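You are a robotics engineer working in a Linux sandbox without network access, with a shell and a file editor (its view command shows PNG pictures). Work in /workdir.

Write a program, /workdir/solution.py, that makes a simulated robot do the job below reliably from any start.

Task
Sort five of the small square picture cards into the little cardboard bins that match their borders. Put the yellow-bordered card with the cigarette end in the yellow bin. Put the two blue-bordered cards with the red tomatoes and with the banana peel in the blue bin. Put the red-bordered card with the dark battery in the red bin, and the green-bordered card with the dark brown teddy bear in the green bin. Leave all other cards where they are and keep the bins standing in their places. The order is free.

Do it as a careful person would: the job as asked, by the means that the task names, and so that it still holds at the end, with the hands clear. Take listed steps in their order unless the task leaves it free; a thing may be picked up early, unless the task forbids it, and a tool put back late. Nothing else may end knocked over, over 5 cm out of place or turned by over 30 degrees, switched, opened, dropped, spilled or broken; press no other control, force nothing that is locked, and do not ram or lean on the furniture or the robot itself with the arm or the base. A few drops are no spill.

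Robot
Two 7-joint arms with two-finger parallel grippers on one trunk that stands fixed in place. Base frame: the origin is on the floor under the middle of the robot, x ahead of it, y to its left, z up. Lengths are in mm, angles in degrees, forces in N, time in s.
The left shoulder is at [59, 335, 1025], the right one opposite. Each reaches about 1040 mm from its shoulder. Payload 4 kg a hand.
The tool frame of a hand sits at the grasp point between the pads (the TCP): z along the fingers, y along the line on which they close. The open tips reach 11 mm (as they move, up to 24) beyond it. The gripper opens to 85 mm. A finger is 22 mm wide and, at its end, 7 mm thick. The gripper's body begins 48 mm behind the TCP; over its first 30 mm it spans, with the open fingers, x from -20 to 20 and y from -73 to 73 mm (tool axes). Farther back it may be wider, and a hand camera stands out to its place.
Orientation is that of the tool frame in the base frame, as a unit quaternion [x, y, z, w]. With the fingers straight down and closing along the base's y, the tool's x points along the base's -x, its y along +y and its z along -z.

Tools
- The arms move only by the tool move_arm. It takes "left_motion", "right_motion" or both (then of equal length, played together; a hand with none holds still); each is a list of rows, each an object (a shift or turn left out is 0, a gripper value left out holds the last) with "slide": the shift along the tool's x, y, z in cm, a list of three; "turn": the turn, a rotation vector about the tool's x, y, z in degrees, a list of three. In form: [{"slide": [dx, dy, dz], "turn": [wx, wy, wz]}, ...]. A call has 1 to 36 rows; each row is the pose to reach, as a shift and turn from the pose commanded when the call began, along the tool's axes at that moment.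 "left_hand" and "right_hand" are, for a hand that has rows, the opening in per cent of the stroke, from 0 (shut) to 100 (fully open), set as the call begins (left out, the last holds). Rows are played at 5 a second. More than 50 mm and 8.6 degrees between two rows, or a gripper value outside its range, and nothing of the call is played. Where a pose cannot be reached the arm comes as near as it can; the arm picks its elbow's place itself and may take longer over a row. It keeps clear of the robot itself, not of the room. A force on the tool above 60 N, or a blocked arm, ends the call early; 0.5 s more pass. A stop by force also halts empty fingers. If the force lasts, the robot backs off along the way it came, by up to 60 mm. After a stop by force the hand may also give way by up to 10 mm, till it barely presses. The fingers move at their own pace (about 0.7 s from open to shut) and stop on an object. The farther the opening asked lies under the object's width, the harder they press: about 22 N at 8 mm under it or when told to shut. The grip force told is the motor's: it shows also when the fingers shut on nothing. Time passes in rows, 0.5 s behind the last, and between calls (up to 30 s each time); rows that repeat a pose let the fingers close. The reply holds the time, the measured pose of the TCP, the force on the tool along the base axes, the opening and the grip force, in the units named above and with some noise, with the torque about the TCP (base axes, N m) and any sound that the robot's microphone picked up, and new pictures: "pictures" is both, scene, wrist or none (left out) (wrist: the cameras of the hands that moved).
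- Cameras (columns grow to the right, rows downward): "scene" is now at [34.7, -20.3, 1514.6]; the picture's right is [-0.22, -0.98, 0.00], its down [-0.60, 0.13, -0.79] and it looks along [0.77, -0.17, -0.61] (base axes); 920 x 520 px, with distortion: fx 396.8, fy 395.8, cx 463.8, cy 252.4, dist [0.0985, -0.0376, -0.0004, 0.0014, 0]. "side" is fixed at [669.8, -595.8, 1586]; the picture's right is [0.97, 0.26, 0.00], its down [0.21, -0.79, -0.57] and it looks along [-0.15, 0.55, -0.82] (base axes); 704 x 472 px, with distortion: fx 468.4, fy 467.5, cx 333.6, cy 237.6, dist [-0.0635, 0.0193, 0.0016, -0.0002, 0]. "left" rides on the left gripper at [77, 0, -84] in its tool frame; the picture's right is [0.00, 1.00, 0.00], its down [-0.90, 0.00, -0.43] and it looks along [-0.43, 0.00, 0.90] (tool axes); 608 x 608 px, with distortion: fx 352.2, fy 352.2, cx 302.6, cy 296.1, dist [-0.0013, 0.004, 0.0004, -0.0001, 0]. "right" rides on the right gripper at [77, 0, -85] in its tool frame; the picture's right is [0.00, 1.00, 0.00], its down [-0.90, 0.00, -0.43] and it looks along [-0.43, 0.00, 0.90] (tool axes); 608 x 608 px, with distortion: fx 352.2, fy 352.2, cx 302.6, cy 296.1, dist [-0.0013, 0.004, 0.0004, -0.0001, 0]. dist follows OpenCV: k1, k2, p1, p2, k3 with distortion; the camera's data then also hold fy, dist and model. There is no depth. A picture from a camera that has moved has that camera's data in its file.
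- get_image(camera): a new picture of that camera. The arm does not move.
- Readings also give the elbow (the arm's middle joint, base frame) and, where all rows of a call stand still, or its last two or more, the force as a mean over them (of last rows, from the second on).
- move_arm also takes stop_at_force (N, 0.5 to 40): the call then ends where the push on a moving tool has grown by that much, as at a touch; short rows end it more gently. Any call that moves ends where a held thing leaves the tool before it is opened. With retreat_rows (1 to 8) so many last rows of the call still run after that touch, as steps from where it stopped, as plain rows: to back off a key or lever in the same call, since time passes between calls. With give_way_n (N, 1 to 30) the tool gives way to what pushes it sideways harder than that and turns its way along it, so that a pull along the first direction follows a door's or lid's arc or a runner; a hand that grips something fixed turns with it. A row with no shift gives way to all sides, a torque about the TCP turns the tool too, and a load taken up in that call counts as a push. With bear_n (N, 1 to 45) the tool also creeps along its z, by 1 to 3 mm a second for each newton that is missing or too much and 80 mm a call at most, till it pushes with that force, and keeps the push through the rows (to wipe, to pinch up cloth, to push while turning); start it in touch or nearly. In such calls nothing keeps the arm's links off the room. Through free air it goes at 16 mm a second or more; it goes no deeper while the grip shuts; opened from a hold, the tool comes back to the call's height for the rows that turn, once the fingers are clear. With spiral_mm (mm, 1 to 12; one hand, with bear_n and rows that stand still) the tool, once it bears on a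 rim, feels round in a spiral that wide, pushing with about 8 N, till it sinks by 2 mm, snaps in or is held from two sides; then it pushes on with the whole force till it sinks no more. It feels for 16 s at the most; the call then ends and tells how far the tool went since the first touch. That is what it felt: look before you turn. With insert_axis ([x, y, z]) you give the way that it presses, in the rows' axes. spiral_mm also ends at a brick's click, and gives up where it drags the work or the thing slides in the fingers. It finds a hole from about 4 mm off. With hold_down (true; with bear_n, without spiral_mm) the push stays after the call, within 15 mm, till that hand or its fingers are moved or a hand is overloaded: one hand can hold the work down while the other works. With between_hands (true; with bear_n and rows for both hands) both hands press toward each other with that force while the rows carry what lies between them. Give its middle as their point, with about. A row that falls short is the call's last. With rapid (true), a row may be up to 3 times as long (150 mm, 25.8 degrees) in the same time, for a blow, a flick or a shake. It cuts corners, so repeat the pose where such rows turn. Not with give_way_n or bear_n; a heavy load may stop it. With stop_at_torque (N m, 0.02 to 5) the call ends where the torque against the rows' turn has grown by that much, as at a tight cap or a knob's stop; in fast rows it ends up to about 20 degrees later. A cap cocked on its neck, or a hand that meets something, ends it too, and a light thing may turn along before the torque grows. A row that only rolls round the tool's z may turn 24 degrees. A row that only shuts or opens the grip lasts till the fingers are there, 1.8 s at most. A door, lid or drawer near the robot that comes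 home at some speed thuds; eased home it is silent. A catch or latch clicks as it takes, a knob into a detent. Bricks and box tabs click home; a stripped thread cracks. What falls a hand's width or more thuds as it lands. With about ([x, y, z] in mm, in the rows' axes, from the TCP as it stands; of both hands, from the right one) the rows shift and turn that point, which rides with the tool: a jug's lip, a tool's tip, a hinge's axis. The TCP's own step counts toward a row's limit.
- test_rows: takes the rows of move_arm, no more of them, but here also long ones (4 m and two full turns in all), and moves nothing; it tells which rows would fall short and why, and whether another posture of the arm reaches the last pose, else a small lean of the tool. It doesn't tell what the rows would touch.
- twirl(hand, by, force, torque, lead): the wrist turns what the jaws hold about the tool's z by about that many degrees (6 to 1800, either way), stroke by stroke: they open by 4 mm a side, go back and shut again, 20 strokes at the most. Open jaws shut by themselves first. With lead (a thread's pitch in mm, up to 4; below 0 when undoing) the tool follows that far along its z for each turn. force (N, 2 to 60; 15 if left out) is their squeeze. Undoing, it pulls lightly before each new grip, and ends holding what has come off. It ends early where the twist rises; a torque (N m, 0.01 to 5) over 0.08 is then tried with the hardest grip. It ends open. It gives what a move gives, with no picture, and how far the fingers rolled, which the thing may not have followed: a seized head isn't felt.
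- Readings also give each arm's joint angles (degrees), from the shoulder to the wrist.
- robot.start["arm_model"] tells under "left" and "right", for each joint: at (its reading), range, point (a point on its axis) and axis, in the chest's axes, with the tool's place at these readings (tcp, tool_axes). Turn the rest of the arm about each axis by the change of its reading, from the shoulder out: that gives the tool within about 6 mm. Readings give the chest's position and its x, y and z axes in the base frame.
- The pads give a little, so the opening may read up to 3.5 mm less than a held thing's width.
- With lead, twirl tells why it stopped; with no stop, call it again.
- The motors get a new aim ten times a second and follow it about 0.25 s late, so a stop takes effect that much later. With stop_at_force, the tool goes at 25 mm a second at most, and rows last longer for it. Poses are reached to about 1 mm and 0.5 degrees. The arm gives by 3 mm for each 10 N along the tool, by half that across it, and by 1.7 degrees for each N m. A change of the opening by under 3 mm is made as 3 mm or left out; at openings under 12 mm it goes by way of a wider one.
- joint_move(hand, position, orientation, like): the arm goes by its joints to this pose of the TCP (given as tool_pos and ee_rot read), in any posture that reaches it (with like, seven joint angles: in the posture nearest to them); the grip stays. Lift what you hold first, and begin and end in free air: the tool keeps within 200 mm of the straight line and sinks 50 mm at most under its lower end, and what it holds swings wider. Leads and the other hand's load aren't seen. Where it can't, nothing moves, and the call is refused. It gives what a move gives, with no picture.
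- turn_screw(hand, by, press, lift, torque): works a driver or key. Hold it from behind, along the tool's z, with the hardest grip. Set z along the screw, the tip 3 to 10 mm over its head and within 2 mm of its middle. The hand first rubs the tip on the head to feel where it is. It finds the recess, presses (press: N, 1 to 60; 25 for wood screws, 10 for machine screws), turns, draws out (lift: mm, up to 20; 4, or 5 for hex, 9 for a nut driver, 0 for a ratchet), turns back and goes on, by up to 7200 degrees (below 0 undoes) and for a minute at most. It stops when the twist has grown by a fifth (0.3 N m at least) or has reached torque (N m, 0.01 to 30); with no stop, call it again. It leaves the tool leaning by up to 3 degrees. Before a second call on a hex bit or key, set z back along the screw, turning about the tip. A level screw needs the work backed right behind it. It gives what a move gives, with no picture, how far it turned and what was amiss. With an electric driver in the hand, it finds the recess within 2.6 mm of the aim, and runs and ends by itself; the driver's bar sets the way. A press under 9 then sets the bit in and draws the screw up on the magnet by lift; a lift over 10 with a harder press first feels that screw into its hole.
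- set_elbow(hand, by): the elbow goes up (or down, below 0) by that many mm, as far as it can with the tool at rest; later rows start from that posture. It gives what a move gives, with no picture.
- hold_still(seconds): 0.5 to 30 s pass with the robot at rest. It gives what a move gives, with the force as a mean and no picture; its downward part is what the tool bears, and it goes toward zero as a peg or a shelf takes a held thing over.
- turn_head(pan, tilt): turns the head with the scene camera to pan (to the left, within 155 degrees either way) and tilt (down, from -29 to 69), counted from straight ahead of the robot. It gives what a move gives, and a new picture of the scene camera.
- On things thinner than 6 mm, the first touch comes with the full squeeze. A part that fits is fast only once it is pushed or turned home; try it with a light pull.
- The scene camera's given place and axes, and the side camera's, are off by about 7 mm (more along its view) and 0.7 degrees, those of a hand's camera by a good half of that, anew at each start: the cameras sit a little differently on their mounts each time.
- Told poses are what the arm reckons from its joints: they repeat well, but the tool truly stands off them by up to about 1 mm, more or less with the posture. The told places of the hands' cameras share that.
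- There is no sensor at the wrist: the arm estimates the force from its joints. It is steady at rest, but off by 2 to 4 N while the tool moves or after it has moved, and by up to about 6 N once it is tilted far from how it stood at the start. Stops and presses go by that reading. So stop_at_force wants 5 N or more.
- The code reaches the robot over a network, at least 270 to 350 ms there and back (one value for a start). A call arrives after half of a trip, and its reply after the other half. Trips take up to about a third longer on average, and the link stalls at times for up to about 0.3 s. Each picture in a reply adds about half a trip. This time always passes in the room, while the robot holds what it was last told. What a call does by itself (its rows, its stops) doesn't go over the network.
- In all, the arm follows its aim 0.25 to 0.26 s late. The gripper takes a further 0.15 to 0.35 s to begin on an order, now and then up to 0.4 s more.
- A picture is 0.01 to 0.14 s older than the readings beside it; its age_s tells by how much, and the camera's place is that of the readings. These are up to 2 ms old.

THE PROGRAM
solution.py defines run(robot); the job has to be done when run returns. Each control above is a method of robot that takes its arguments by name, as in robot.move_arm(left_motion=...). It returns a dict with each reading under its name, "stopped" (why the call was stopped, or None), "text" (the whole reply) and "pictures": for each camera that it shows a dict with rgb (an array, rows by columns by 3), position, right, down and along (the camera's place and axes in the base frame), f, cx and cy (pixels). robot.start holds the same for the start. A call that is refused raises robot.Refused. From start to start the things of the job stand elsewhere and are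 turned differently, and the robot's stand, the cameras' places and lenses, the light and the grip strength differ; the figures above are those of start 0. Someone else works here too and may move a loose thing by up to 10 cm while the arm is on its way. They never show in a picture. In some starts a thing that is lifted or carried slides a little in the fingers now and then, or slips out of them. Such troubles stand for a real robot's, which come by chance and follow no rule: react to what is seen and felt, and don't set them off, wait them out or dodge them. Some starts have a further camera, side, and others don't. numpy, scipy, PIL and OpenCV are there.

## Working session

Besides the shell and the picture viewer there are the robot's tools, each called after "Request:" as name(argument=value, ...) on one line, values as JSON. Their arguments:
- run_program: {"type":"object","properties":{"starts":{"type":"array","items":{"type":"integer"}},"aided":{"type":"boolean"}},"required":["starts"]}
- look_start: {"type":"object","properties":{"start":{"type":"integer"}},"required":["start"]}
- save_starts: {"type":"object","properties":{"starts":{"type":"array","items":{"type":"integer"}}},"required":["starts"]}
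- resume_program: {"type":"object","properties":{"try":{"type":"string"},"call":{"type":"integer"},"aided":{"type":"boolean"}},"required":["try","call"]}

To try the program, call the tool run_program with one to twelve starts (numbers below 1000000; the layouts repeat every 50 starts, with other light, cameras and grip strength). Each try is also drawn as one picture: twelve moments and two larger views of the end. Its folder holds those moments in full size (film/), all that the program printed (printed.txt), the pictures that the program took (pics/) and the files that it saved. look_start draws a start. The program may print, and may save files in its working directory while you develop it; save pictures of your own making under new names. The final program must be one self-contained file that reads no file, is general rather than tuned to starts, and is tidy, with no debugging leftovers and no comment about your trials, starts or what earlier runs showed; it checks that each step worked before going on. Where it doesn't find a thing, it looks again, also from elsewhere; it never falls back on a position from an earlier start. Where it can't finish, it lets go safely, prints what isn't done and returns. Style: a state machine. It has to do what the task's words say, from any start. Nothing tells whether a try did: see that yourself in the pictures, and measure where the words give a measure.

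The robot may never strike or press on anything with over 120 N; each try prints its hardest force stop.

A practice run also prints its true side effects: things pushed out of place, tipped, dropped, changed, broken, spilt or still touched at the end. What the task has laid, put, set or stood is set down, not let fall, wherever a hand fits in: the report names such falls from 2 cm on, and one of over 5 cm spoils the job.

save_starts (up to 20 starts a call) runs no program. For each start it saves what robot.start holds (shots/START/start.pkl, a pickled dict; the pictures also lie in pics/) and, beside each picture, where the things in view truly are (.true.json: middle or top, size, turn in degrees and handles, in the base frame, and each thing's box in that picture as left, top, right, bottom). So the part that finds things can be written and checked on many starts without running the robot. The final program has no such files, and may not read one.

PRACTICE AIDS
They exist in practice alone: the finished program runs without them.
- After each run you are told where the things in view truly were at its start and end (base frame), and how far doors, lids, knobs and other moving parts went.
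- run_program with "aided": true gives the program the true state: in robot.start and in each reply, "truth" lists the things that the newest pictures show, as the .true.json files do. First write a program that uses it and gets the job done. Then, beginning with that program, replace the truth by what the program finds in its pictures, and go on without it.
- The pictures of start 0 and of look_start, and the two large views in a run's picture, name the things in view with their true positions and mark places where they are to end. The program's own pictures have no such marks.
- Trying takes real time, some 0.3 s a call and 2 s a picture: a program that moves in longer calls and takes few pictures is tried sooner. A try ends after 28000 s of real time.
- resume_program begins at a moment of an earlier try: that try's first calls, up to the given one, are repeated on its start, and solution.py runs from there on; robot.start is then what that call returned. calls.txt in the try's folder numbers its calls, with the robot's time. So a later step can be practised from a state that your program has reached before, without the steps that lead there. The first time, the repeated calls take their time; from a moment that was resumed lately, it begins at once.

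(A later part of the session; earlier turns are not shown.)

```bash
cd /workdir; cat src/p2_calib.py src/p3_bins.py
```

```text
def tip_reach(opening):
    """How far the finger tips stand beyond the TCP at this opening; the fingers swing on an arc."""
    return np.sqrt(57.5 ** 2 - (opening / 2 - 5.7) ** 2) - 33.2


def pad_edges(opening):
    """The edges of both pads that the hand's camera sees: their ends (n, 2, 3) in the tool frame."""
    edges = np.array([[(11, 7.2, -4), (11, 7.2, -35)], [(11, 1.2, -4), (11, 1.2, -35)],
                      [(11, 1.8, -37.2), (11, 6.6, -37.2)], [(10.5, 0.5, -0.7), (10.5, 6.6, -0.7)],
                      [(8, 0, 0), (-8, 0, 0)], [(-11, 0, -4), (-11, 0, -35)]])
    edges = edges + (0, opening / 2, tip_reach(opening))
    return np.concatenate([edges, edges * (1, -1, 1)])


def camera_mount(pictures, axes, told_mount, opening):
    """The hand camera's true place in the tool frame: the one that lays the pads' edges on those in the pictures."""
    view = View(pictures[-1], np.zeros(3)).in_frame(np.zeros(3), axes)
    edges = pad_edges(opening)
    points = edges[:, :1] + np.linspace(0, 1, 8)[:, None] * (edges[:, 1:] - edges[:, :1])
    run = np.diff(view.project(edges - told_mount), axis=1)[:, 0]
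    normals = turned(run / np.linalg.norm(run, axis=1, keepdims=True), np.pi / 2)
    grey = np.log(np.mean([picture["rgb"] for picture in pictures], axis=(0, 3), dtype=np.float32) + 20)
    mount = told_mount
    for step, count, blur in ((1.0, 14, 2.5), (0.2, 8, 1.0)):
        down, across = np.gradient(cv2.GaussianBlur(grey, (0, 0), blur))
        ticks = step * np.arange(-count, count + 1)
        trials = mount + np.stack(np.meshgrid(ticks, ticks, ticks), axis=-1).reshape(-1, 3)
        score = np.zeros(len(trials))
        for edge, normal in zip(points, normals):
            slope = (across * normal[0] + down * normal[1]).astype(np.float32)
            score += np.sqrt(np.abs(view.sample(view.project(edge - trials[:, None]), slope).mean(axis=1)))
        mount = trials[np.argmax(score)]
    return mount


def table_height(pairs):
    """The level on which the two views of each pair agree best."""
    def agreement(z, step):
        total = 0.0
        for pair in pairs:
            ground = at_height(np.mean([view.position[:2] for view in pair], axis=0) + square_grid(270, step), z)
            pixels = [view.project(ground) for view in pair]
            shared = np.logical_and(*[view.sample(at, view.clear) for view, at in zip(pair, pixels)])
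            greys = [view.sample(at).mean(axis=-1) for view, at in zip(pair, pixels)]
            details = [np.tanh((cv2.blur(grey, (3, 3)) - cv2.blur(grey, (9, 9))) / 6)[shared] for grey in greys]
            total += correlation(*details) if shared.mean() > 0.1 else 0.0
        return total

    rough = max(np.arange(550.0, 950.0, 8.0), key=lambda z: agreement(z, 4.0))
    return max(rough + np.arange(-8.0, 8.1, 1.0), key=lambda z: agreement(z, 1.5))


@lru_cache(maxsize=None)
def gripper_parts(opening):
    """The hand as tapered boxes (n, 2, 2, 2, 3) in the tool frame: pads, finger links, palm, body and camera."""
    gap, tip = opening / 2, tip_reach(opening)
    finger = [[(-11, 11, gap, gap + 7.5, tip), (-11, 11, gap, gap + 7.5, tip - 37.5)],
              [(-7.5, 7.5, gap + 7.5, gap + 14, tip - 6.5), (-7.5, 7.5, gap + 7.5, gap + 14.5, tip - 40)],
              [(-7.5, 7.5, gap + 7.5, gap + 14.5, tip - 40), (-7.5, 7.5, gap + 7.5, gap + 27, tip - 45)],
              [(-13, 13, gap + 3, gap + 12, tip - 39), (-15, 15, gap, gap + 12, tip - 58)],
              [(-17, 17, gap, gap + 12, tip - 58), (-20, 20, 7, 20, -80)],
              [(-13, 13, gap + 21, gap + 31, tip - 45), (-16, 16, gap / 2 + 35, gap / 2 + 58, tip - 94)]]
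    mirrored = [[(x0, x1, -y1, -y0, z) for x0, x1, y0, y1, z in part] for part in finger]
    body = [[(-16, 16, -20, 20, -48), (-20, 20, -45, 45, -100)],
            [(-38, 38, -38, 38, -100), (-40, 92, -46, 46, -135)],
            [(-56, -32, -20, 20, -80), (-56, -32, -20, 20, -120)],
            [(62, 100, -16, 16, -76), (62, 112, -16, 16, -115)]]
    return np.array([[[[(x, y, z) for x in (x0, x1)] for y in (y0, y1)] for x0, x1, y0, y1, z in part]
                     for part in finger + mirrored + body], float)


def box_edges(box, spacing):
    """Points along the twelve edges of a box given by its corners (2, 2, 2, 3)."""
    ends = np.concatenate([np.moveaxis(box, axis, 2).reshape(4, 2, 3) for axis in range(3)])
    points = [np.linspace(a, b, int(np.linalg.norm(b - a) / spacing) + 2) for a, b in ends]
    return np.unique(np.concatenate(points).round(2), axis=0)


@lru_cache(maxsize=None)
def gripper_points(opening):
    """Points on the hand's edges in the tool frame, closest together near the finger tips."""
    return np.concatenate([box_edges(part, 4 if part[..., 2].max() > -30 else 12) for part in gripper_parts(opening)])


BIN_HEIGHT = 50.0
BIN_HALF_LENGTH = 45.2
BIN_HALF_WIDTHS = (27.6, 18.4)
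BIN_BULGE = 3.3


def rim_outline():
    """Points on the inner edge of a bin's rim with their outward normals; the bin narrows toward its +y."""
    wide, narrow = BIN_HALF_WIDTHS
    t = np.linspace(-0.92, 0.92, 16)
    side = np.column_stack([(wide + narrow - (wide - narrow) * t) / 2 + BIN_BULGE * (1 - t * t), BIN_HALF_LENGTH * t])
    outward = turned(np.gradient(side, axis=0), -np.pi / 2)
    across = np.linspace(-0.8, 0.8, 8)
    points = [side, side * (-1, 1), at_height(narrow * across[:, None], BIN_HALF_LENGTH),
              at_height(wide * across[:, None], -BIN_HALF_LENGTH)]
    normals = np.concatenate([outward, outward * (-1, 1), np.tile((0, 1), (8, 1)), np.tile((0, -1), (8, 1))])
    return np.concatenate(points), normals / np.linalg.norm(normals, axis=1, keepdims=True)


RIM, RIM_NORMALS = rim_outline()


@dataclass
class Bin:
    xy: np.ndarray
    yaw: float

    def walls(self):
        """The four walls as outward normals (4, 2) and distances from the bin's middle."""
        wide, narrow = BIN_HALF_WIDTHS
        slant = np.arctan2(wide - narrow, 2 * BIN_HALF_LENGTH)
        normals = [(np.cos(slant), np.sin(slant)), (-np.cos(slant), np.sin(slant)), (0, 1), (0, -1)]
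        side = (wide + narrow) / 2 * np.cos(slant)
        return turned(normals, self.yaw), np.array([side, side, BIN_HALF_LENGTH, BIN_HALF_LENGTH])


def lining(rgb, colour):
    """Where pixels have the deep colour of that bin's inside."""
    r, g, b = np.moveaxis(rgb, -1, 0)
    if colour == "yellow":
        return (r > 40) & (g > 0.45 * r) & (g < 1.1 * r) & (b < 0.45 * r)
    if colour == "red":
        return (r > 35) & (g < 0.4 * r) & (b < 0.45 * r)
    if colour == "green":
        return (g > 20) & (r < 0.85 * g) & (b < 0.7 * g)
    return (b > 15) & (r < 0.7 * b) & (g < 0.58 * b)


def rim_edge(view, place, z, colour):
    """For each point of the rim: how far outward of it the lining ends, whether it does, and whether it's in view."""
    offsets = np.arange(-8, 5.1, 0.5)
    across = RIM[:, None] + offsets[:, None] * RIM_NORMALS[:, None]
    pixels = view.project(at_height(place.xy + turned(across, place.yaw), z))
    rgb = view.sample(pixels)
    pale = np.sqrt(rgb.min(axis=-1) + 10)
    rise = pale[:, 10:] - pale[:, 6:-4]
    step, points = rise.argmax(axis=1), np.arange(len(RIM))
    visible = view.sample(pixels, view.clear)[:, 8:20].all(axis=1)
    found = visible & (rise[points, step] > 0.9) & lining(rgb[points, step + 2], colour)
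    return offsets[step + 8], found, visible


def rim_agreement(view, place, z, colour):
    """The share of the rim that is in view, and the share of that which lies where place says."""
    shift, found, visible = rim_edge(view, place, z, colour)
    return visible.mean(), (found & (np.abs(shift) < 2.6)).sum() / max(visible.sum(), 1)


def fit_rim(view, place, z, colour):
    """The bin's place moved so that its rim lies on the edge seen."""
    for tolerance in (2.0, 1.0, 1.0):
        shift, found, _ = rim_edge(view, place, z, colour)
        leverage = RIM[:, 0] * RIM_NORMALS[:, 1] - RIM[:, 1] * RIM_NORMALS[:, 0]
        slopes = np.column_stack([turned(RIM_NORMALS, place.yaw), leverage])
        weighted = slopes.T * found / (1 + (shift / tolerance) ** 2)
        change = np.linalg.solve(weighted @ slopes + np.diag([0.3, 0.3, 100]), weighted @ shift)
        place = Bin(place.xy + change[:2], place.yaw + change[2])
    return place


def search_rim(view, centre, z, colour):
    """The place within 40 mm of centre at which most of the rim has lining inside it and a pale line on it."""
    step, reach = 1.5, 27
    ground = centre + square_grid(70.5 * step, step)
    pixels = view.project(at_height(ground, z))
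    rgb = view.sample(pixels)
    pale, inside = np.sqrt(rgb.min(axis=-1) + 10), lining(rgb, colour) * view.sample(pixels, view.clear)

    @lru_cache(maxsize=None)
    def edges(dx, dy):
        behind = np.roll([pale, inside], (dy, dx), axis=(1, 2))
        return behind[1] * np.clip((pale - behind[0]) / 3, 0, 1)

    best, place = -1.0, None
    for yaw in np.radians(np.arange(0, 360, 4)):
        cells = np.round(turned(RIM, yaw) / step).astype(int) + len(ground) // 2
        inward = np.round(2 * turned(RIM_NORMALS, yaw)).astype(int)
        votes = sum(edges(*way)[y - reach:y + reach + 1, x - reach:x + reach + 1]
                    for (x, y), way in zip(cells.tolist(), inward.tolist()))
        if votes.max() > best:
            row, column = np.unravel_index(votes.argmax(), votes.shape)
            best, place = votes.max(), Bin(centre + step * (np.array([column, row]) - reach), yaw)
    return place


def find_bin(view, z, colour):
    """The bin of that colour with its rim on the level z, if most of it is in view."""
    patch = (lining(cv2.blur(view.rgb, (3, 3)), colour) * view.clear).astype(np.uint8)
    patch = cv2.morphologyEx(patch, cv2.MORPH_OPEN, np.ones((3, 3), np.uint8))
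    outlines = cv2.findContours(patch, cv2.RETR_EXTERNAL, cv2.CHAIN_APPROX_SIMPLE)[0]
    best, result = 0.0, None
    for outline in sorted(outlines, key=cv2.contourArea)[-3:]:
        shape = cv2.moments(view.cast(cv2.convexHull(outline), z).astype(np.float32))
        if not 1200 < shape["m00"] < 12000:
            continue
        centre = np.array([shape["m10"], shape["m01"]]) / shape["m00"]
        place = fit_rim(view, search_rim(view, centre, z, colour), z, colour)
        visible, agreeing = rim_agreement(view, place, z, colour)
        if agreeing > 0.8 and visible * agreeing > max(best, 0.62):
            best, result = visible * agreeing, place
    return result
```

```bash
cd /workdir; cat src/p4_arm.py src/p5_plan.py
```

```text
ROW_SECONDS = 0.2
ROW_DEGREES = 7.0
MOST_ROWS = 36
TOUCH_FORCE = 6.0


def tool_axes(yaw, lean):
    """The tool's axes as columns: fingers down, camera side toward yaw, then fingers swung toward lean (radians)."""
    c, s = np.cos(yaw), np.sin(yaw)
    return Rotation.from_rotvec([lean[1], -lean[0], 0]).as_matrix() @ np.array([[c, s, 0], [s, -c, 0], [0, 0, -1]])


def heading(yaw):
    return np.array([np.cos(yaw), np.sin(yaw)])


def wrapped(angle, period=2 * np.pi):
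    return (angle + period / 2) % period - period / 2


class Pose:
    """A pose of the TCP."""

    def __init__(self, point, yaw, lean):
        self.point, self.yaw, self.lean = np.asarray(point, float), yaw, np.asarray(lean, float)
        self.axes = tool_axes(yaw, self.lean)

    def shifted(self, by):
        return Pose(self.point + by, self.yaw, self.lean)

    def toward(self, other, share):
        return Pose(self.point + share * (other.point - self.point), self.yaw + share * (other.yaw - self.yaw),
                    self.lean + share * (other.lean - self.lean))

    def to_base(self, points):
        return self.point + points @ self.axes.T

    def turn_to(self, other):
        """The rotation vector to the other pose, in degrees about this one's axes."""
        return Rotation.from_matrix(self.axes.T @ other.axes).as_rotvec(degrees=True)


class Interrupted(Exception):
    """A move through free air didn't get to its end."""


class Arm:
    """One arm with its hand and its camera."""

    def __init__(self, robot, side):
        self.robot, self.side, self.reply = robot, side, robot.start
        self.sign = 1 if side == "left" else -1
        model = robot.start["arm_model"][side]
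        joints = np.array(model["point"])
        chest = np.array(robot.start["chest axes"])
        self.shoulder = robot.start["chest position"] + np.append(joints[0, :2], joints[1, 2]) @ chest
        self.span = np.linalg.norm(joints[3] - joints[1]) + np.linalg.norm(joints[5] - joints[3])
        self.hand_length = np.linalg.norm(model["tcp"] - joints[5])
        self.mount = (robot.start["pictures"][side]["position"] - self.pose.point) @ self.pose.axes

    @property
    def pose(self):
        axes = Rotation.from_quat(self.reply[f"{self.side}_ee_rot"]).as_matrix()
        sideways = np.linalg.norm(axes[:2, 2])
        lean = axes[:2, 2] * np.arctan2(sideways, -axes[2, 2]) / max(sideways, 1e-9)
        twist = tool_axes(0.0, lean).T @ axes
        middle = -0.3 * self.sign  # the wrist's range is centred a little toward the robot's middle
        yaw = middle + wrapped(np.arctan2(-twist[1, 0], twist[0, 0]) - middle)
        return Pose(self.reply[f"{self.side}_tool_pos"], yaw, lean)

    @property
    def opening(self):
        return self.reply[f"{self.side}_opening"]

    @property
    def holds_something(self):
        return self.opening > 2 * CARD_HALF - 3 and self.reply[f"{self.side}_grip_force"] > 2.5

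    def bearing(self, point):
        return np.arctan2(point[1] - self.shoulder[1], point[0] - self.shoulder[0])

    def slack(self, points, axes):
        """How many mm of the arm's length are left over with the TCP at these points."""
        return self.span - np.linalg.norm(points - self.hand_length * axes[:, 2] - self.shoulder, axis=-1)

    def within_reach(self, pose):
        """The pose, leant outward as far as the arm's length demands."""
        outward = np.radians(0.2) * heading(self.bearing(pose.point))
        while self.slack(pose.point, pose.axes) < 3 and np.linalg.norm(pose.lean) < np.radians(65):
            pose = Pose(pose.point, pose.yaw, pose.lean + outward)
        return pose

    def viewpoint(self, target, height, swing=0.0):
        """A pose that has the camera so high over the target, and as straight above it as the arm can."""
        bearing = self.bearing(target)
        for lean in np.radians(np.arange(8, 56, 2)):
            pose = Pose(np.zeros(3), bearing + swing, lean * heading(bearing))
            slant = np.tan(max(0.0, lean - np.radians(18)))
            pose = pose.shifted(target + height * np.append(-slant * heading(bearing), 1) - pose.axes @ self.mount)
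            if self.slack(pose.point, pose.axes) > 10:
                break
        return pose

    def send(self, poses, opening=None, look=False, **options):
        """One call that plays these poses; tells whether it was stopped."""
        start = self.pose
        rows = [{"slide": ((pose.point - start.point) @ start.axes / 10).tolist(), "turn": start.turn_to(pose).tolist()}
                for pose in poses]
        options[f"{self.side}_motion"] = rows
        if opening is not None:
            options[f"{self.side}_hand"] = min(100.0, opening / 0.85)
        if look:
            options["pictures"] = "wrist"
        self.reply = self.robot.move_arm(**options)
        return self.reply["stopped"]

    def steps(self, goals, speed):
        """A pose for each row of the way through the goals, easing into and out of each leg."""
        poses, start = [], self.pose
        for goal in map(self.within_reach, goals):
            rows = max(np.linalg.norm(goal.point - start.point) / (speed * ROW_SECONDS),
                       np.degrees(abs(goal.yaw - start.yaw) + np.linalg.norm(goal.lean - start.lean)) / ROW_DEGREES)
            shares = np.cumsum([0.5] + [1.0] * int(rows) + [0.5])
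            poses += [self.within_reach(start.toward(goal, share / shares[-1])) for share in shares]
            start = goal
        return poses

    def move(self, *goals, speed=200.0, opening=None, look=False):
        """Through free air; gives the view from the last goal if asked to look."""
        poses = self.steps(goals, speed)
        for first in range(0, len(poses), MOST_ROWS):
            stopped = self.send(poses[first:first + MOST_ROWS], opening, look and first + MOST_ROWS >= len(poses))
            if stopped:
                raise Interrupted(stopped)
            opening = None
        if np.linalg.norm(self.pose.point - poses[-1].point) > 12:
            raise Interrupted(f"the {self.side} hand fell short of its goal")
        return self.view() if look else None

    def feel(self, *goals, speed, look=False):
        """Moves until the hand touches something; tells whether it did."""
        poses = self.steps(goals, speed)[:MOST_ROWS]
        return bool(self.send(poses, look=look, stop_at_force=TOUCH_FORCE))

    def set_fingers(self, opening):
        self.send([self.pose] * 5, opening)

    def view(self):
        """The hand camera's newest picture, with what the hand hides marked."""
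        pose = self.pose
        view = View(self.reply["pictures"][self.side], pose.to_base(self.mount))
        for part in gripper_parts(round(self.opening)):
            if part[..., 2].max() > -60:
                view.cover(pose.to_base(part))
        return view


APPROACH_OPENING = 39
GRIP_OPENING = 25
RELEASE_OPENING = 35
MOST_SWING = np.radians(130)
BIN_FLOOR = 1.0
CORNERS = np.array([(1, 1), (1, -1), (-1, -1), (-1, 1)], float)
WALL_MARGINS = np.array([6.0, 4.5, 3.2, 2.0])
WALL_MARGIN_COSTS = np.array([0.0, 1.0, 3.0, 8.0])


def gaps_to_bin(points, place, top, inside=False):
    """How far points (..., 3) are from a bin's walls, which they should be outside of (or inside); below 0 if not."""
    normals, distances = place.walls()
    outward = ((points[..., :2] - place.xy) @ normals.T - distances).max(axis=-1)
    beside = -outward if inside else outward - BIN_BULGE - 1
    return np.maximum(beside, points[..., 2] - top)


def lies_in(xy, place):
    return bool(gaps_to_bin(at_height(xy, 0.0), place, BIN_HEIGHT, inside=True) > 0)


def gaps_to_card(points, card, top):
    beside = np.abs(turned(points[..., :2] - card.xy, -card.yaw)).max(axis=-1) - CARD_HALF
    return np.maximum(beside, 5 * (points[..., 2] - top))


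@dataclass
class Hold:
    """How a card sits in the fingers: its middle and its axes in the tool frame."""
    middle: np.ndarray
    axes: np.ndarray

    def corners(self):
        return self.middle + CARD_HALF * CORNERS @ self.axes[:, :2].T


@dataclass
class Grasp:
    arm: Arm
    pose: Pose
    key: tuple
    card_in_view: bool
    cost: float


class Releases:
    """The ways in which a hand can go down into a bin, each as deep as the fingers stay clear of the walls."""

    def __init__(self, arm, place, table):
        self.arm, self.place, self.table = arm, place, table
        self.normals, distances = place.walls()
        self.spots = turned([(x, y) for x in np.arange(-12, 12.1, 1.5) for y in np.arange(-24, 24.1, 3)], place.yaw)
        self.room = distances - (self.spots @ self.normals.T)[:, None] - WALL_MARGINS[:, None]
        self.tips = np.array([0, 0, tip_reach(2 * CARD_HALF)])
        self.turns = list(self.orientations())
        self.axes = np.array([tool_axes(yaw, lean) for yaw, lean in self.turns]).reshape(-1, 3, 3)
        self.heights = np.array([self.lowest(axes) for axes in self.axes]).reshape((-1,) + self.room.shape[:2])
        bearing = arm.bearing(place.xy)
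        self.turn_costs = np.array([abs(yaw - bearing) + 3 * np.linalg.norm(lean) for yaw, lean in self.turns])

    def orientations(self):
        """Yaws round the bin's own, each with the least leans that reach it."""
        bearing = self.arm.bearing(self.place.xy)
        middle = at_height(self.place.xy, self.table + 10)
        leans = set()
        for way in bearing + np.radians(np.arange(-60, 61, 12)):
            for degrees in np.arange(0, 56, 1.5):
                axes = tool_axes(0.0, np.radians(degrees) * heading(way))
                if self.arm.slack(middle - axes @ self.tips, axes) > 4:
                    near = [degrees + more for more in (-1.5, 0, 1.5, 4) if degrees + more >= 0]
                    leans.update(tuple(np.radians(each) * heading(way)) for each in near)
                    break
        for skew in np.radians([0, -8, 8, -18, 18, -30, 30, -45, 45, -65, 65, 90]):
            for half_turn in (0, np.pi):
                swing = wrapped(self.place.yaw + skew + half_turn - bearing)
                if abs(swing) < MOST_SWING:
                    yield from ((bearing + swing, np.array(lean)) for lean in sorted(leans))

    def lowest(self, axes):
        """The least height of the tips over the table, for each spot and margin; infinite where out of reach."""
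        points = (gripper_points(RELEASE_OPENING) - self.tips) @ axes.T
        free = np.full(self.room.shape[:2], np.inf)
        for wall, normal in enumerate(self.normals):
            outward = points[:, :2] @ normal
            order = np.argsort(outward)
            lowest_beyond = np.append(np.minimum.accumulate(points[order[::-1], 2])[::-1], np.inf)
            free = np.minimum(free, lowest_beyond[np.searchsorted(outward[order], self.room[..., wall])])
        heights = np.maximum(BIN_HEIGHT + WALL_MARGINS / 2 - free, 2 * CARD_THICKNESS + 2 - points[:, 2].min())
        tips = at_height(np.repeat((self.place.xy + self.spots)[:, None], len(WALL_MARGINS), 1), self.table + heights)
        return np.where(self.arm.slack(tips - axes @ self.tips, axes) > 4, heights, np.inf)

    def best(self, hold):
        """The cost and the pose of the best way to let go of a card held like that; the pose is None if there's none."""
        if not self.turns:
            return np.inf, None
        corners = (hold.corners() - self.tips) @ self.axes.transpose(0, 2, 1)
        needed = (corners[..., :2] @ self.normals.T).max(axis=1)
        fits = (needed[:, None, None] < self.room).all(axis=-1)
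        heights = np.maximum(self.heights, (2 * CARD_THICKNESS + 2 - corners[..., 2].min(axis=1))[:, None, None])
        falls = heights + corners[..., 2].mean(axis=1)[:, None, None] - BIN_FLOOR - CARD_THICKNESS / 2
        costs = 0.4 * falls + 1.5 * np.maximum(falls - 15, 0) + WALL_MARGIN_COSTS + self.turn_costs[:, None, None]
        costs = np.where(fits & (falls < 42), costs + 0.02 * np.linalg.norm(self.spots, axis=1)[:, None], np.inf)
        turn, spot, margin = np.unravel_index(costs.argmin(), costs.shape)
        if np.isinf(costs.min()):
            return np.inf, None
        tips = at_height(self.place.xy + self.spots[spot], self.table + heights[turn, spot, margin])
        return costs.min(), Pose(tips - self.axes[turn] @ self.tips, *self.turns[turn])


def hold_from(pose, xy, table):
    """The hold that fingers closing at this pose get on a card lying at xy."""
    middle = (at_height(xy, table + CARD_THICKNESS / 2) - pose.point) @ pose.axes * (1, 0, 1)
    normal, across = UP @ pose.axes, np.array([0.0, -1.0, 0.0])
    return Hold(middle, np.column_stack([np.cross(across, normal), across, normal]))


def grasps(arm, card, others, bins, table):
    """The poses at which this hand stands on the table with a finger on each side of the card.

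    The hand leans only about the line on which it closes, so that both tips stay on the table."""
    bearing = arm.bearing(card.xy)
    rim = table + BIN_HEIGHT
    near_bins = [(place, lies_in(card.xy, place)) for place in bins if np.linalg.norm(place.xy - card.xy) < 230]
    near_cards = [other for other in others if np.linalg.norm(other.xy - card.xy) < 80]
    card_corners = at_height(card.xy + turned(CARD_HALF * CORNERS, card.yaw), table)
    for quarter in range(4):
        swing = wrapped(card.yaw + quarter * np.pi / 2 - bearing)
        if abs(swing) > MOST_SWING:
            continue
        yaw = bearing + swing
        for degrees in (-30, -20, -10, 0, 4, 8, 12, 16, 20, 25, 30, 35, 40, 45, 50, 55, 60):
            pose = Pose(np.zeros(3), yaw, np.radians(degrees) * heading(yaw))
            pinch = pose.axes @ (-11 * degrees / (abs(degrees) + 7), 0, tip_reach(2 * CARD_HALF))
            points = pose.to_base(gripper_points(APPROACH_OPENING))
            centred = at_height(card.xy - pinch[:2], table - points[:, 2].min())
            points = points[points[:, 2] + centred[2] < rim + 12]
            for along in (0, -4, 4, -8, 8):
                for across in (0, -2, 2):
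                    point = centred + at_height(turned((along, across), yaw), 0.0)
                    if arm.slack(point, pose.axes) < 8:
                        continue
                    gaps = [gaps_to_bin(point + points, place, rim, inside).min() for place, inside in near_bins]
                    gaps += [gaps_to_card(point + points, other, table + CARD_THICKNESS).min() for other in near_cards]
                    sight = np.linspace(card_corners, point + pose.axes @ arm.mount + 14 * UP, 30)
                    in_view = all(gaps_to_bin(sight, place, rim, inside).min() > 0 for place, inside in near_bins)
                    cost = (0.4 * max(0.0, 8 - min(gaps, default=8)) ** 2 + 0.06 * along ** 2 + abs(across)
                            + 0.003 * degrees ** 2 + abs(swing) + 4 * (not in_view))
                    key = (arm.side, round(np.degrees(yaw) / 30), degrees, along)
                    yield Grasp(arm, pose.shifted(point), key, in_view, cost)


def plan_grasp(arms, card, others, bins, goal, table, failed):
    """The grasp that serves best both to pick the card up and to lay it in the goal bin, or None."""
    options = [grasp for arm in arms for grasp in grasps(arm, card, others, bins, table)]
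    for grasp in options:
        grasp.cost += sum(3 * (key[:2] == grasp.key[:2]) + 3 * (key[:3] == grasp.key[:3]) for key in failed)
    releases, release_costs = {}, {}
    best, best_cost = None, 150.0
    for grasp in sorted(options, key=lambda option: option.cost):
        if grasp.cost >= best_cost:
            break
        side, _, degrees, along = grasp.key
        if side not in releases:
            releases[side] = Releases(grasp.arm, goal, table)
        if (side, degrees, along) not in release_costs:
            release_costs[side, degrees, along] = releases[side].best(hold_from(grasp.pose, card.xy, table))[0]
        cost = grasp.cost + release_costs[side, degrees, along]
        if cost < best_cost:
            best, best_cost = grasp, cost
    return best
```

```bash
cd /workdir; cat lib.py t8.py data.py exlib.py truth.py mont.py; cat solution.py
```

```text
import glob
from data import *
from truth import *
for f in sorted(glob.glob('src/p*.py')): exec(compile(open(f).read(),f,'exec'))
TN={'tomato':'tomato card','banana peel':'banana peel card','cigarette end':'cigarette end card','battery':'battery card','teddy bear':'teddy card'}
BN={'yellow':'yellow other-waste bin','blue':'blue kitchen waste bin','red':'red hazardous waste bin','green':'green recycling bin'}
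class Fake:
    def __init__(s,k): s.start=start(k)
from lib import *
import time,sys
arms=[Arm(Fake(0),h) for h in('left','right')]
rows=[]
for s in range(40):
    d=truth(s)
    C={n:Card(n,np.array(d[t]['centre'][:2]),np.radians(d[t]['yaw']),1) for n,t in TN.items()}
    B={n:Bin(np.array(d[t]['centre'][:2]),np.radians(d[t]['yaw'])) for n,t in BN.items()}
    for n,c in C.items():
        t=time.time(); goal=B[CARDS[n][0]]
        g=plan_grasp(arms,c,[o for o in C.values() if o is not c],B.values(),goal,760,[])
        t=time.time()-t
        if g is None: print(s,n,'NONE'); continue
        h=hold_from(g.pose,c.xy,760); rc,p=Releases(g.arm,goal,760).best(h)
        pts=g.pose.to_base(gripper_points(39)); gap=min([gaps_to_bin(pts,b,810).min() for b in B.values()]+[gaps_to_card(pts,o,762.7).min() for o in C.values() if o is not c])
        rg=gaps_to_bin(p.to_base(gripper_points(35)),goal,810,True).min(); cg=gaps_to_bin(p.to_base(h.corners()),goal,810,True).min()
        rows.append((g.cost+rc,f'{s} {n:13s} {g.key} gcost {g.cost:.1f} gap {gap:.1f} view {int(g.card_in_view)} | rc {rc:.1f} fall {p.to_base(h.middle)[2]-762.4:.1f} lean {np.degrees(np.linalg.norm(p.lean)):.0f} skew {np.degrees(wrapped(p.yaw-goal.yaw,np.pi)):.0f} gap {rg:.1f} {cg:.1f} tilt {np.degrees(np.arccos(min(1,(p.axes@h.axes)[2,2]))):.0f} t {t:.1f}'))
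rows.sort(reverse=True)
for r in rows[:22]+rows[22::25]: print(r[1])
import pickle,glob,cv2,numpy as np
from mont import mont
def load(run):
    L=pickle.load(open(f'runs/{run}/log.pkl','rb'))
    for q in L: q['rgb']=cv2.imdecode(q['png'],1); q['truth']=L[-1]['truth']
    return L
STARTS=[0,2,5,7,15,16,24,31]
def proj(q,P):
    P=np.asarray(P,float); R=np.array([q['right'],q['down'],q['along']]); c=(P-q['position'])@R.T
    x,y=c[...,0]/c[...,2],c[...,1]/c[...,2]; k1,k2,p1,p2,k3=q['dist']; r=x*x+y*y; g=1+k1*r+k2*r*r
    return np.stack([q['f']*(x*g+2*p1*x*y+p2*(r+2*x*x))+q['cx'],q['fy']*(y*g+p1*(r+2*y*y)+2*p2*x*y)+q['cy']],-1)
def crop(q,c,yaw,half=20,res=4,z=None):
    u=(np.arange(2*half*res)+.5)/res-half; U,V=np.meshgrid(u,-u); a=np.radians(yaw)
    P=np.stack([c[0]+U*np.cos(a)-V*np.sin(a),c[1]+U*np.sin(a)+V*np.cos(a),np.full_like(U,z or c[2]+1.5)],-1)
    m=proj(q,P).astype(np.float32); return cv2.remap(q['rgb'],m[...,0],m[...,1],cv2.INTER_CUBIC)
import numpy as np, pickle, time, cv2
from scipy.spatial.transform import Rotation as Rot
def frame(yaw,lean=0):
    a,t=np.radians(yaw),np.radians(lean)
    o=np.array([np.cos(a),np.sin(a),0]);up=np.array([0,0,1.])
    z=o*np.sin(t)-up*np.cos(t); x=o*np.cos(t)+up*np.sin(t)
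    return np.column_stack([x,np.cross(z,x),z])
class Ex:
    def __init__(s,robot):
        s.r=robot; s.log=[]; s.last=robot.start; s.truth={}; s.note(robot.start)
    def note(s,rep):
        if 'left_tool_pos' in rep: s.last=rep
        tr=rep.get('truth') or []
        if isinstance(tr,dict): tr=tr['things']
        for t in tr: s.truth[t['name']]=t
        for c,p in (rep.get('pictures') or {}).items():
            q={k:v for k,v in p.items() if k!='rgb'}; q['png']=cv2.imencode('.png',p['rgb'])[1]; q['cam']=c; q['truth']=dict(s.truth)
            q['read']={k:v for k,v in s.last.items() if k not in('pictures','truth','text','arm_model')}; q['tag']=getattr(s,'tag','start')
            s.log.append(q)
        return rep
    def save(s): pickle.dump(s.log,open('log.pkl','wb'))
    def pose(s,h): return np.array(s.last[h+'_tool_pos'],float),Rot.from_quat(s.last[h+'_ee_rot']).as_matrix()
    def show(s,h,tag):
        l=s.last; print(tag,l['t'],l[h+'_tool_pos'],'F',l[h+'_force'],'T',l[h+'_ft_torque'],'open',l[h+'_opening'],l[h+'_grip_force'],l[h+'_joint angles'],l['stopped'])
    def go(s,h,p=None,R=None,op=None,step=40,hold=0,tag='',**kw):
        p0,R0=s.pose(h); s.tag=tag
        p=p0 if p is None else np.array(p,float); R=R0 if R is None else R
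        d=R0.T@(p-p0); w=Rot.from_matrix(R0.T@R).as_rotvec(degrees=True)
        n=int(max(1,np.ceil(np.linalg.norm(d)/step),np.ceil(np.linalg.norm(w)/8)))
        rows=[{'slide':(d*min(i,n)/n/10).tolist(),'turn':(w*min(i,n)/n).tolist()} for i in range(1,n+1+hold)]
        a={h+'_motion':rows}
        if op is not None: a[h+'_hand']=op/.85
        s.note(s.r.move_arm(**a,**kw)); s.show(h,tag); return s.last

SH={'left':np.array([60,330,1025.]),'right':np.array([60,-330,1025.])}
def reachable(h,p,yaw,lean0=0,rmax=720):
    p=np.array(p,float); d=p-SH[h]; a=np.arctan2(d[1],d[0]); ax=np.array([np.sin(a),-np.cos(a),0])
    for t in range(int(lean0),70):
        R=Rot.from_rotvec(ax*np.radians(t)).as_matrix()@frame(yaw)
        if np.linalg.norm(p-309.5*R[:,2]-SH[h])<rmax: break
    return R
import json,glob,pickle
def truth(s):
    d={}
    for f in glob.glob(f'shots/{s}/pics/*.true.json'):
        for t in json.load(open(f))['things']: d[t['name']]=t
    return d
def start(s): return pickle.load(open(f'shots/{s}/start.pkl','rb'))
import sys,cv2,numpy as np
def mont(ims,cols,out=None,size=None):
    ims=[cv2.imread(i) if isinstance(i,str) else i for i in ims]
    if size: ims=[cv2.resize(i,(size,int(size*i.shape[0]/i.shape[1])),interpolation=cv2.INTER_AREA) for i in ims]
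    H=max(i.shape[0] for i in ims);W=max(i.shape[1] for i in ims)
    rows=(len(ims)+cols-1)//cols
    o=np.zeros((rows*H,cols*W,3),np.uint8)
    for k,i in enumerate(ims): o[k//cols*H:k//cols*H+i.shape[0],k%cols*W:k%cols*W+i.shape[1]]=i
    if out: cv2.imwrite(out,o)
    return o
if __name__=='__main__':
    mont(sys.argv[4:],int(sys.argv[2]),sys.argv[1],int(sys.argv[3]) or None)
import numpy as np, pickle, time, cv2
from scipy.spatial.transform import Rotation as Rot
def frame(yaw,lean=0):
    a,t=np.radians(yaw),np.radians(lean)
    o=np.array([np.cos(a),np.sin(a),0]);up=np.array([0,0,1.])
    z=o*np.sin(t)-up*np.cos(t); x=o*np.cos(t)+up*np.sin(t)
    return np.column_stack([x,np.cross(z,x),z])
class Ex:
    def __init__(s,robot):
        s.r=robot; s.log=[]; s.last=robot.start; s.truth={}; s.note(robot.start)
    def note(s,rep):
        if 'left_tool_pos' in rep: s.last=rep
        tr=rep.get('truth') or []
        if isinstance(tr,dict): tr=tr['things']
        for t in tr: s.truth[t['name']]=t
        for c,p in (rep.get('pictures') or {}).items():
            q={k:v for k,v in p.items() if k!='rgb'}; q['png']=cv2.imencode('.png',p['rgb'])[1]; q['cam']=c; q['truth']=dict(s.truth)
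            q['read']={k:v for k,v in s.last.items() if k not in('pictures','truth','text','arm_model')}; q['tag']=getattr(s,'tag','start')
            s.log.append(q)
        return rep
    def save(s): pickle.dump(s.log,open('log.pkl','wb'))
    def pose(s,h): return np.array(s.last[h+'_tool_pos'],float),Rot.from_quat(s.last[h+'_ee_rot']).as_matrix()
    def show(s,h,tag):
        l=s.last; print(tag,l['t'],l[h+'_tool_pos'],'F',l[h+'_force'],'T',l[h+'_ft_torque'],'open',l[h+'_opening'],l[h+'_grip_force'],l[h+'_joint angles'],l['stopped'])
    def go(s,h,p=None,R=None,op=None,step=40,hold=0,tag='',**kw):
        p0,R0=s.pose(h); s.tag=tag
        p=p0 if p is None else np.array(p,float); R=R0 if R is None else R
        d=R0.T@(p-p0); w=Rot.from_matrix(R0.T@R).as_rotvec(degrees=True)
        n=int(max(1,np.ceil(np.linalg.norm(d)/step),np.ceil(np.linalg.norm(w)/8)))
        rows=[{'slide':(d*min(i,n)/n/10).tolist(),'turn':(w*min(i,n)/n).tolist()} for i in range(1,n+1+hold)]
        a={h+'_motion':rows}
        if op is not None: a[h+'_hand']=op/.85
        s.note(s.r.move_arm(**a,**kw)); s.show(h,tag); return s.last

SH={'left':np.array([60,330,1025.]),'right':np.array([60,-330,1025.])}
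def reachable(h,p,yaw,lean0=0,rmax=720):
    p=np.array(p,float); d=p-SH[h]; a=np.arctan2(d[1],d[0]); ax=np.array([np.sin(a),-np.cos(a),0])
    for t in range(int(lean0),70):
        R=Rot.from_rotvec(ax*np.radians(t)).as_matrix()@frame(yaw)
        if np.linalg.norm(p-309.5*R[:,2]-SH[h])<rmax: break
    return R
import sys
def run(robot):
    e=Ex(robot); so=sys.stdout; sys.stdout=open('log.txt','w')
    try: work(e)
    finally: e.save(); sys.stdout.close(); sys.stdout=so
def tip(w): return np.sqrt(57.5**2-(w/2-5.7)**2)-33.2
def work(e):
    for h,sg in (('left',1),('right',-1)):
        e.go(h,[520,sg*300,1100],frame(-90*sg),tag='turn')
    e.go('right',[520,-300,1100],frame(0),tag='turn')
    h='left'
    e.go(h,[600,100,950],frame(-90,50),op=30,tag='pose')
    e.go(h,[600,-40,900],frame(-90,85),tag='pose')
    e.go('right',[520,-30,1060],frame(0),pictures='wrist',tag='gripper_x')
    p,R=e.pose(h)
    e.go(h,None,R@Rot.from_rotvec([0,0,-np.pi/2]).as_matrix(),tag='roll')
    e.go('right',pictures='wrist',tag='gripper_y')
    e.go('right',[550,-400,1100],frame(0),tag='park')
    e.go(h,[580,300,950],frame(0,0),op=40,tag='back')
    for lean in (0,10,20,30,40):
        R=frame(0,lean); a=np.radians(lean); low=tip(40)*np.cos(a)+11*np.sin(a)
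        e.go(h,[600,400,760+low+10],R,tag='pre')
        e.go(h,[600,400,760+low-8],R,step=2,stop_at_force=6,tag='touch')
        print('LEAN',lean,e.pose(h)[0][2]-low)
        e.go(h,[600,400,820],R,tag='up')
    n='tomato card'
    for lean,op in ((0,0),(20,25),(35,25)):
        c=e.truth[n]; x,y,_=c['centre']; yaw=(c['yaw']+45)%90-45
        R=frame(yaw,lean); off=R@np.array([-11*min(1,lean/12),0,tip(40)]); g=np.array([x,y,760])-off
        e.go(h,g+[0,0,60],R,op=40,tag='hover')
        e.go(h,g+[0,0,10],R,tag='pre')
        e.go(h,g-[0,0,8],R,step=2,stop_at_force=6,tag='touch')
        e.go(h,op=op,hold=4,tag='grip')
        e.go(h,g+[0,0,70],R,step=15,pictures='wrist',tag='held')
        print(e.truth[n])
        e.go(h,g+[0,100,70],R,step=45,tag='shake')
        e.go(h,g+[0,0,70],R,step=45,pictures='wrist',tag='held')
        print(e.truth[n])
        if lean==35: break
        e.go(h,g+[0,0,3],R,step=15,tag='down')
        e.go(h,op=40,hold=4,pictures='wrist',tag='let')
    e.go(h,[600,100,950],frame(-90,50),tag='pose')
    e.go(h,[600,-40,900],frame(-90,85),tag='pose')
    p,R=e.pose(h)
    e.go(h,None,R@Rot.from_rotvec([0,0,-np.pi/2]).as_matrix(),tag='roll')
    e.go(h,None,R@Rot.from_rotvec([0,0,-np.pi*.99]).as_matrix(),tag='roll')
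    e.go('right',[520,-160,980],frame(0),pictures='wrist',tag='back')
    print(e.truth[n])
```

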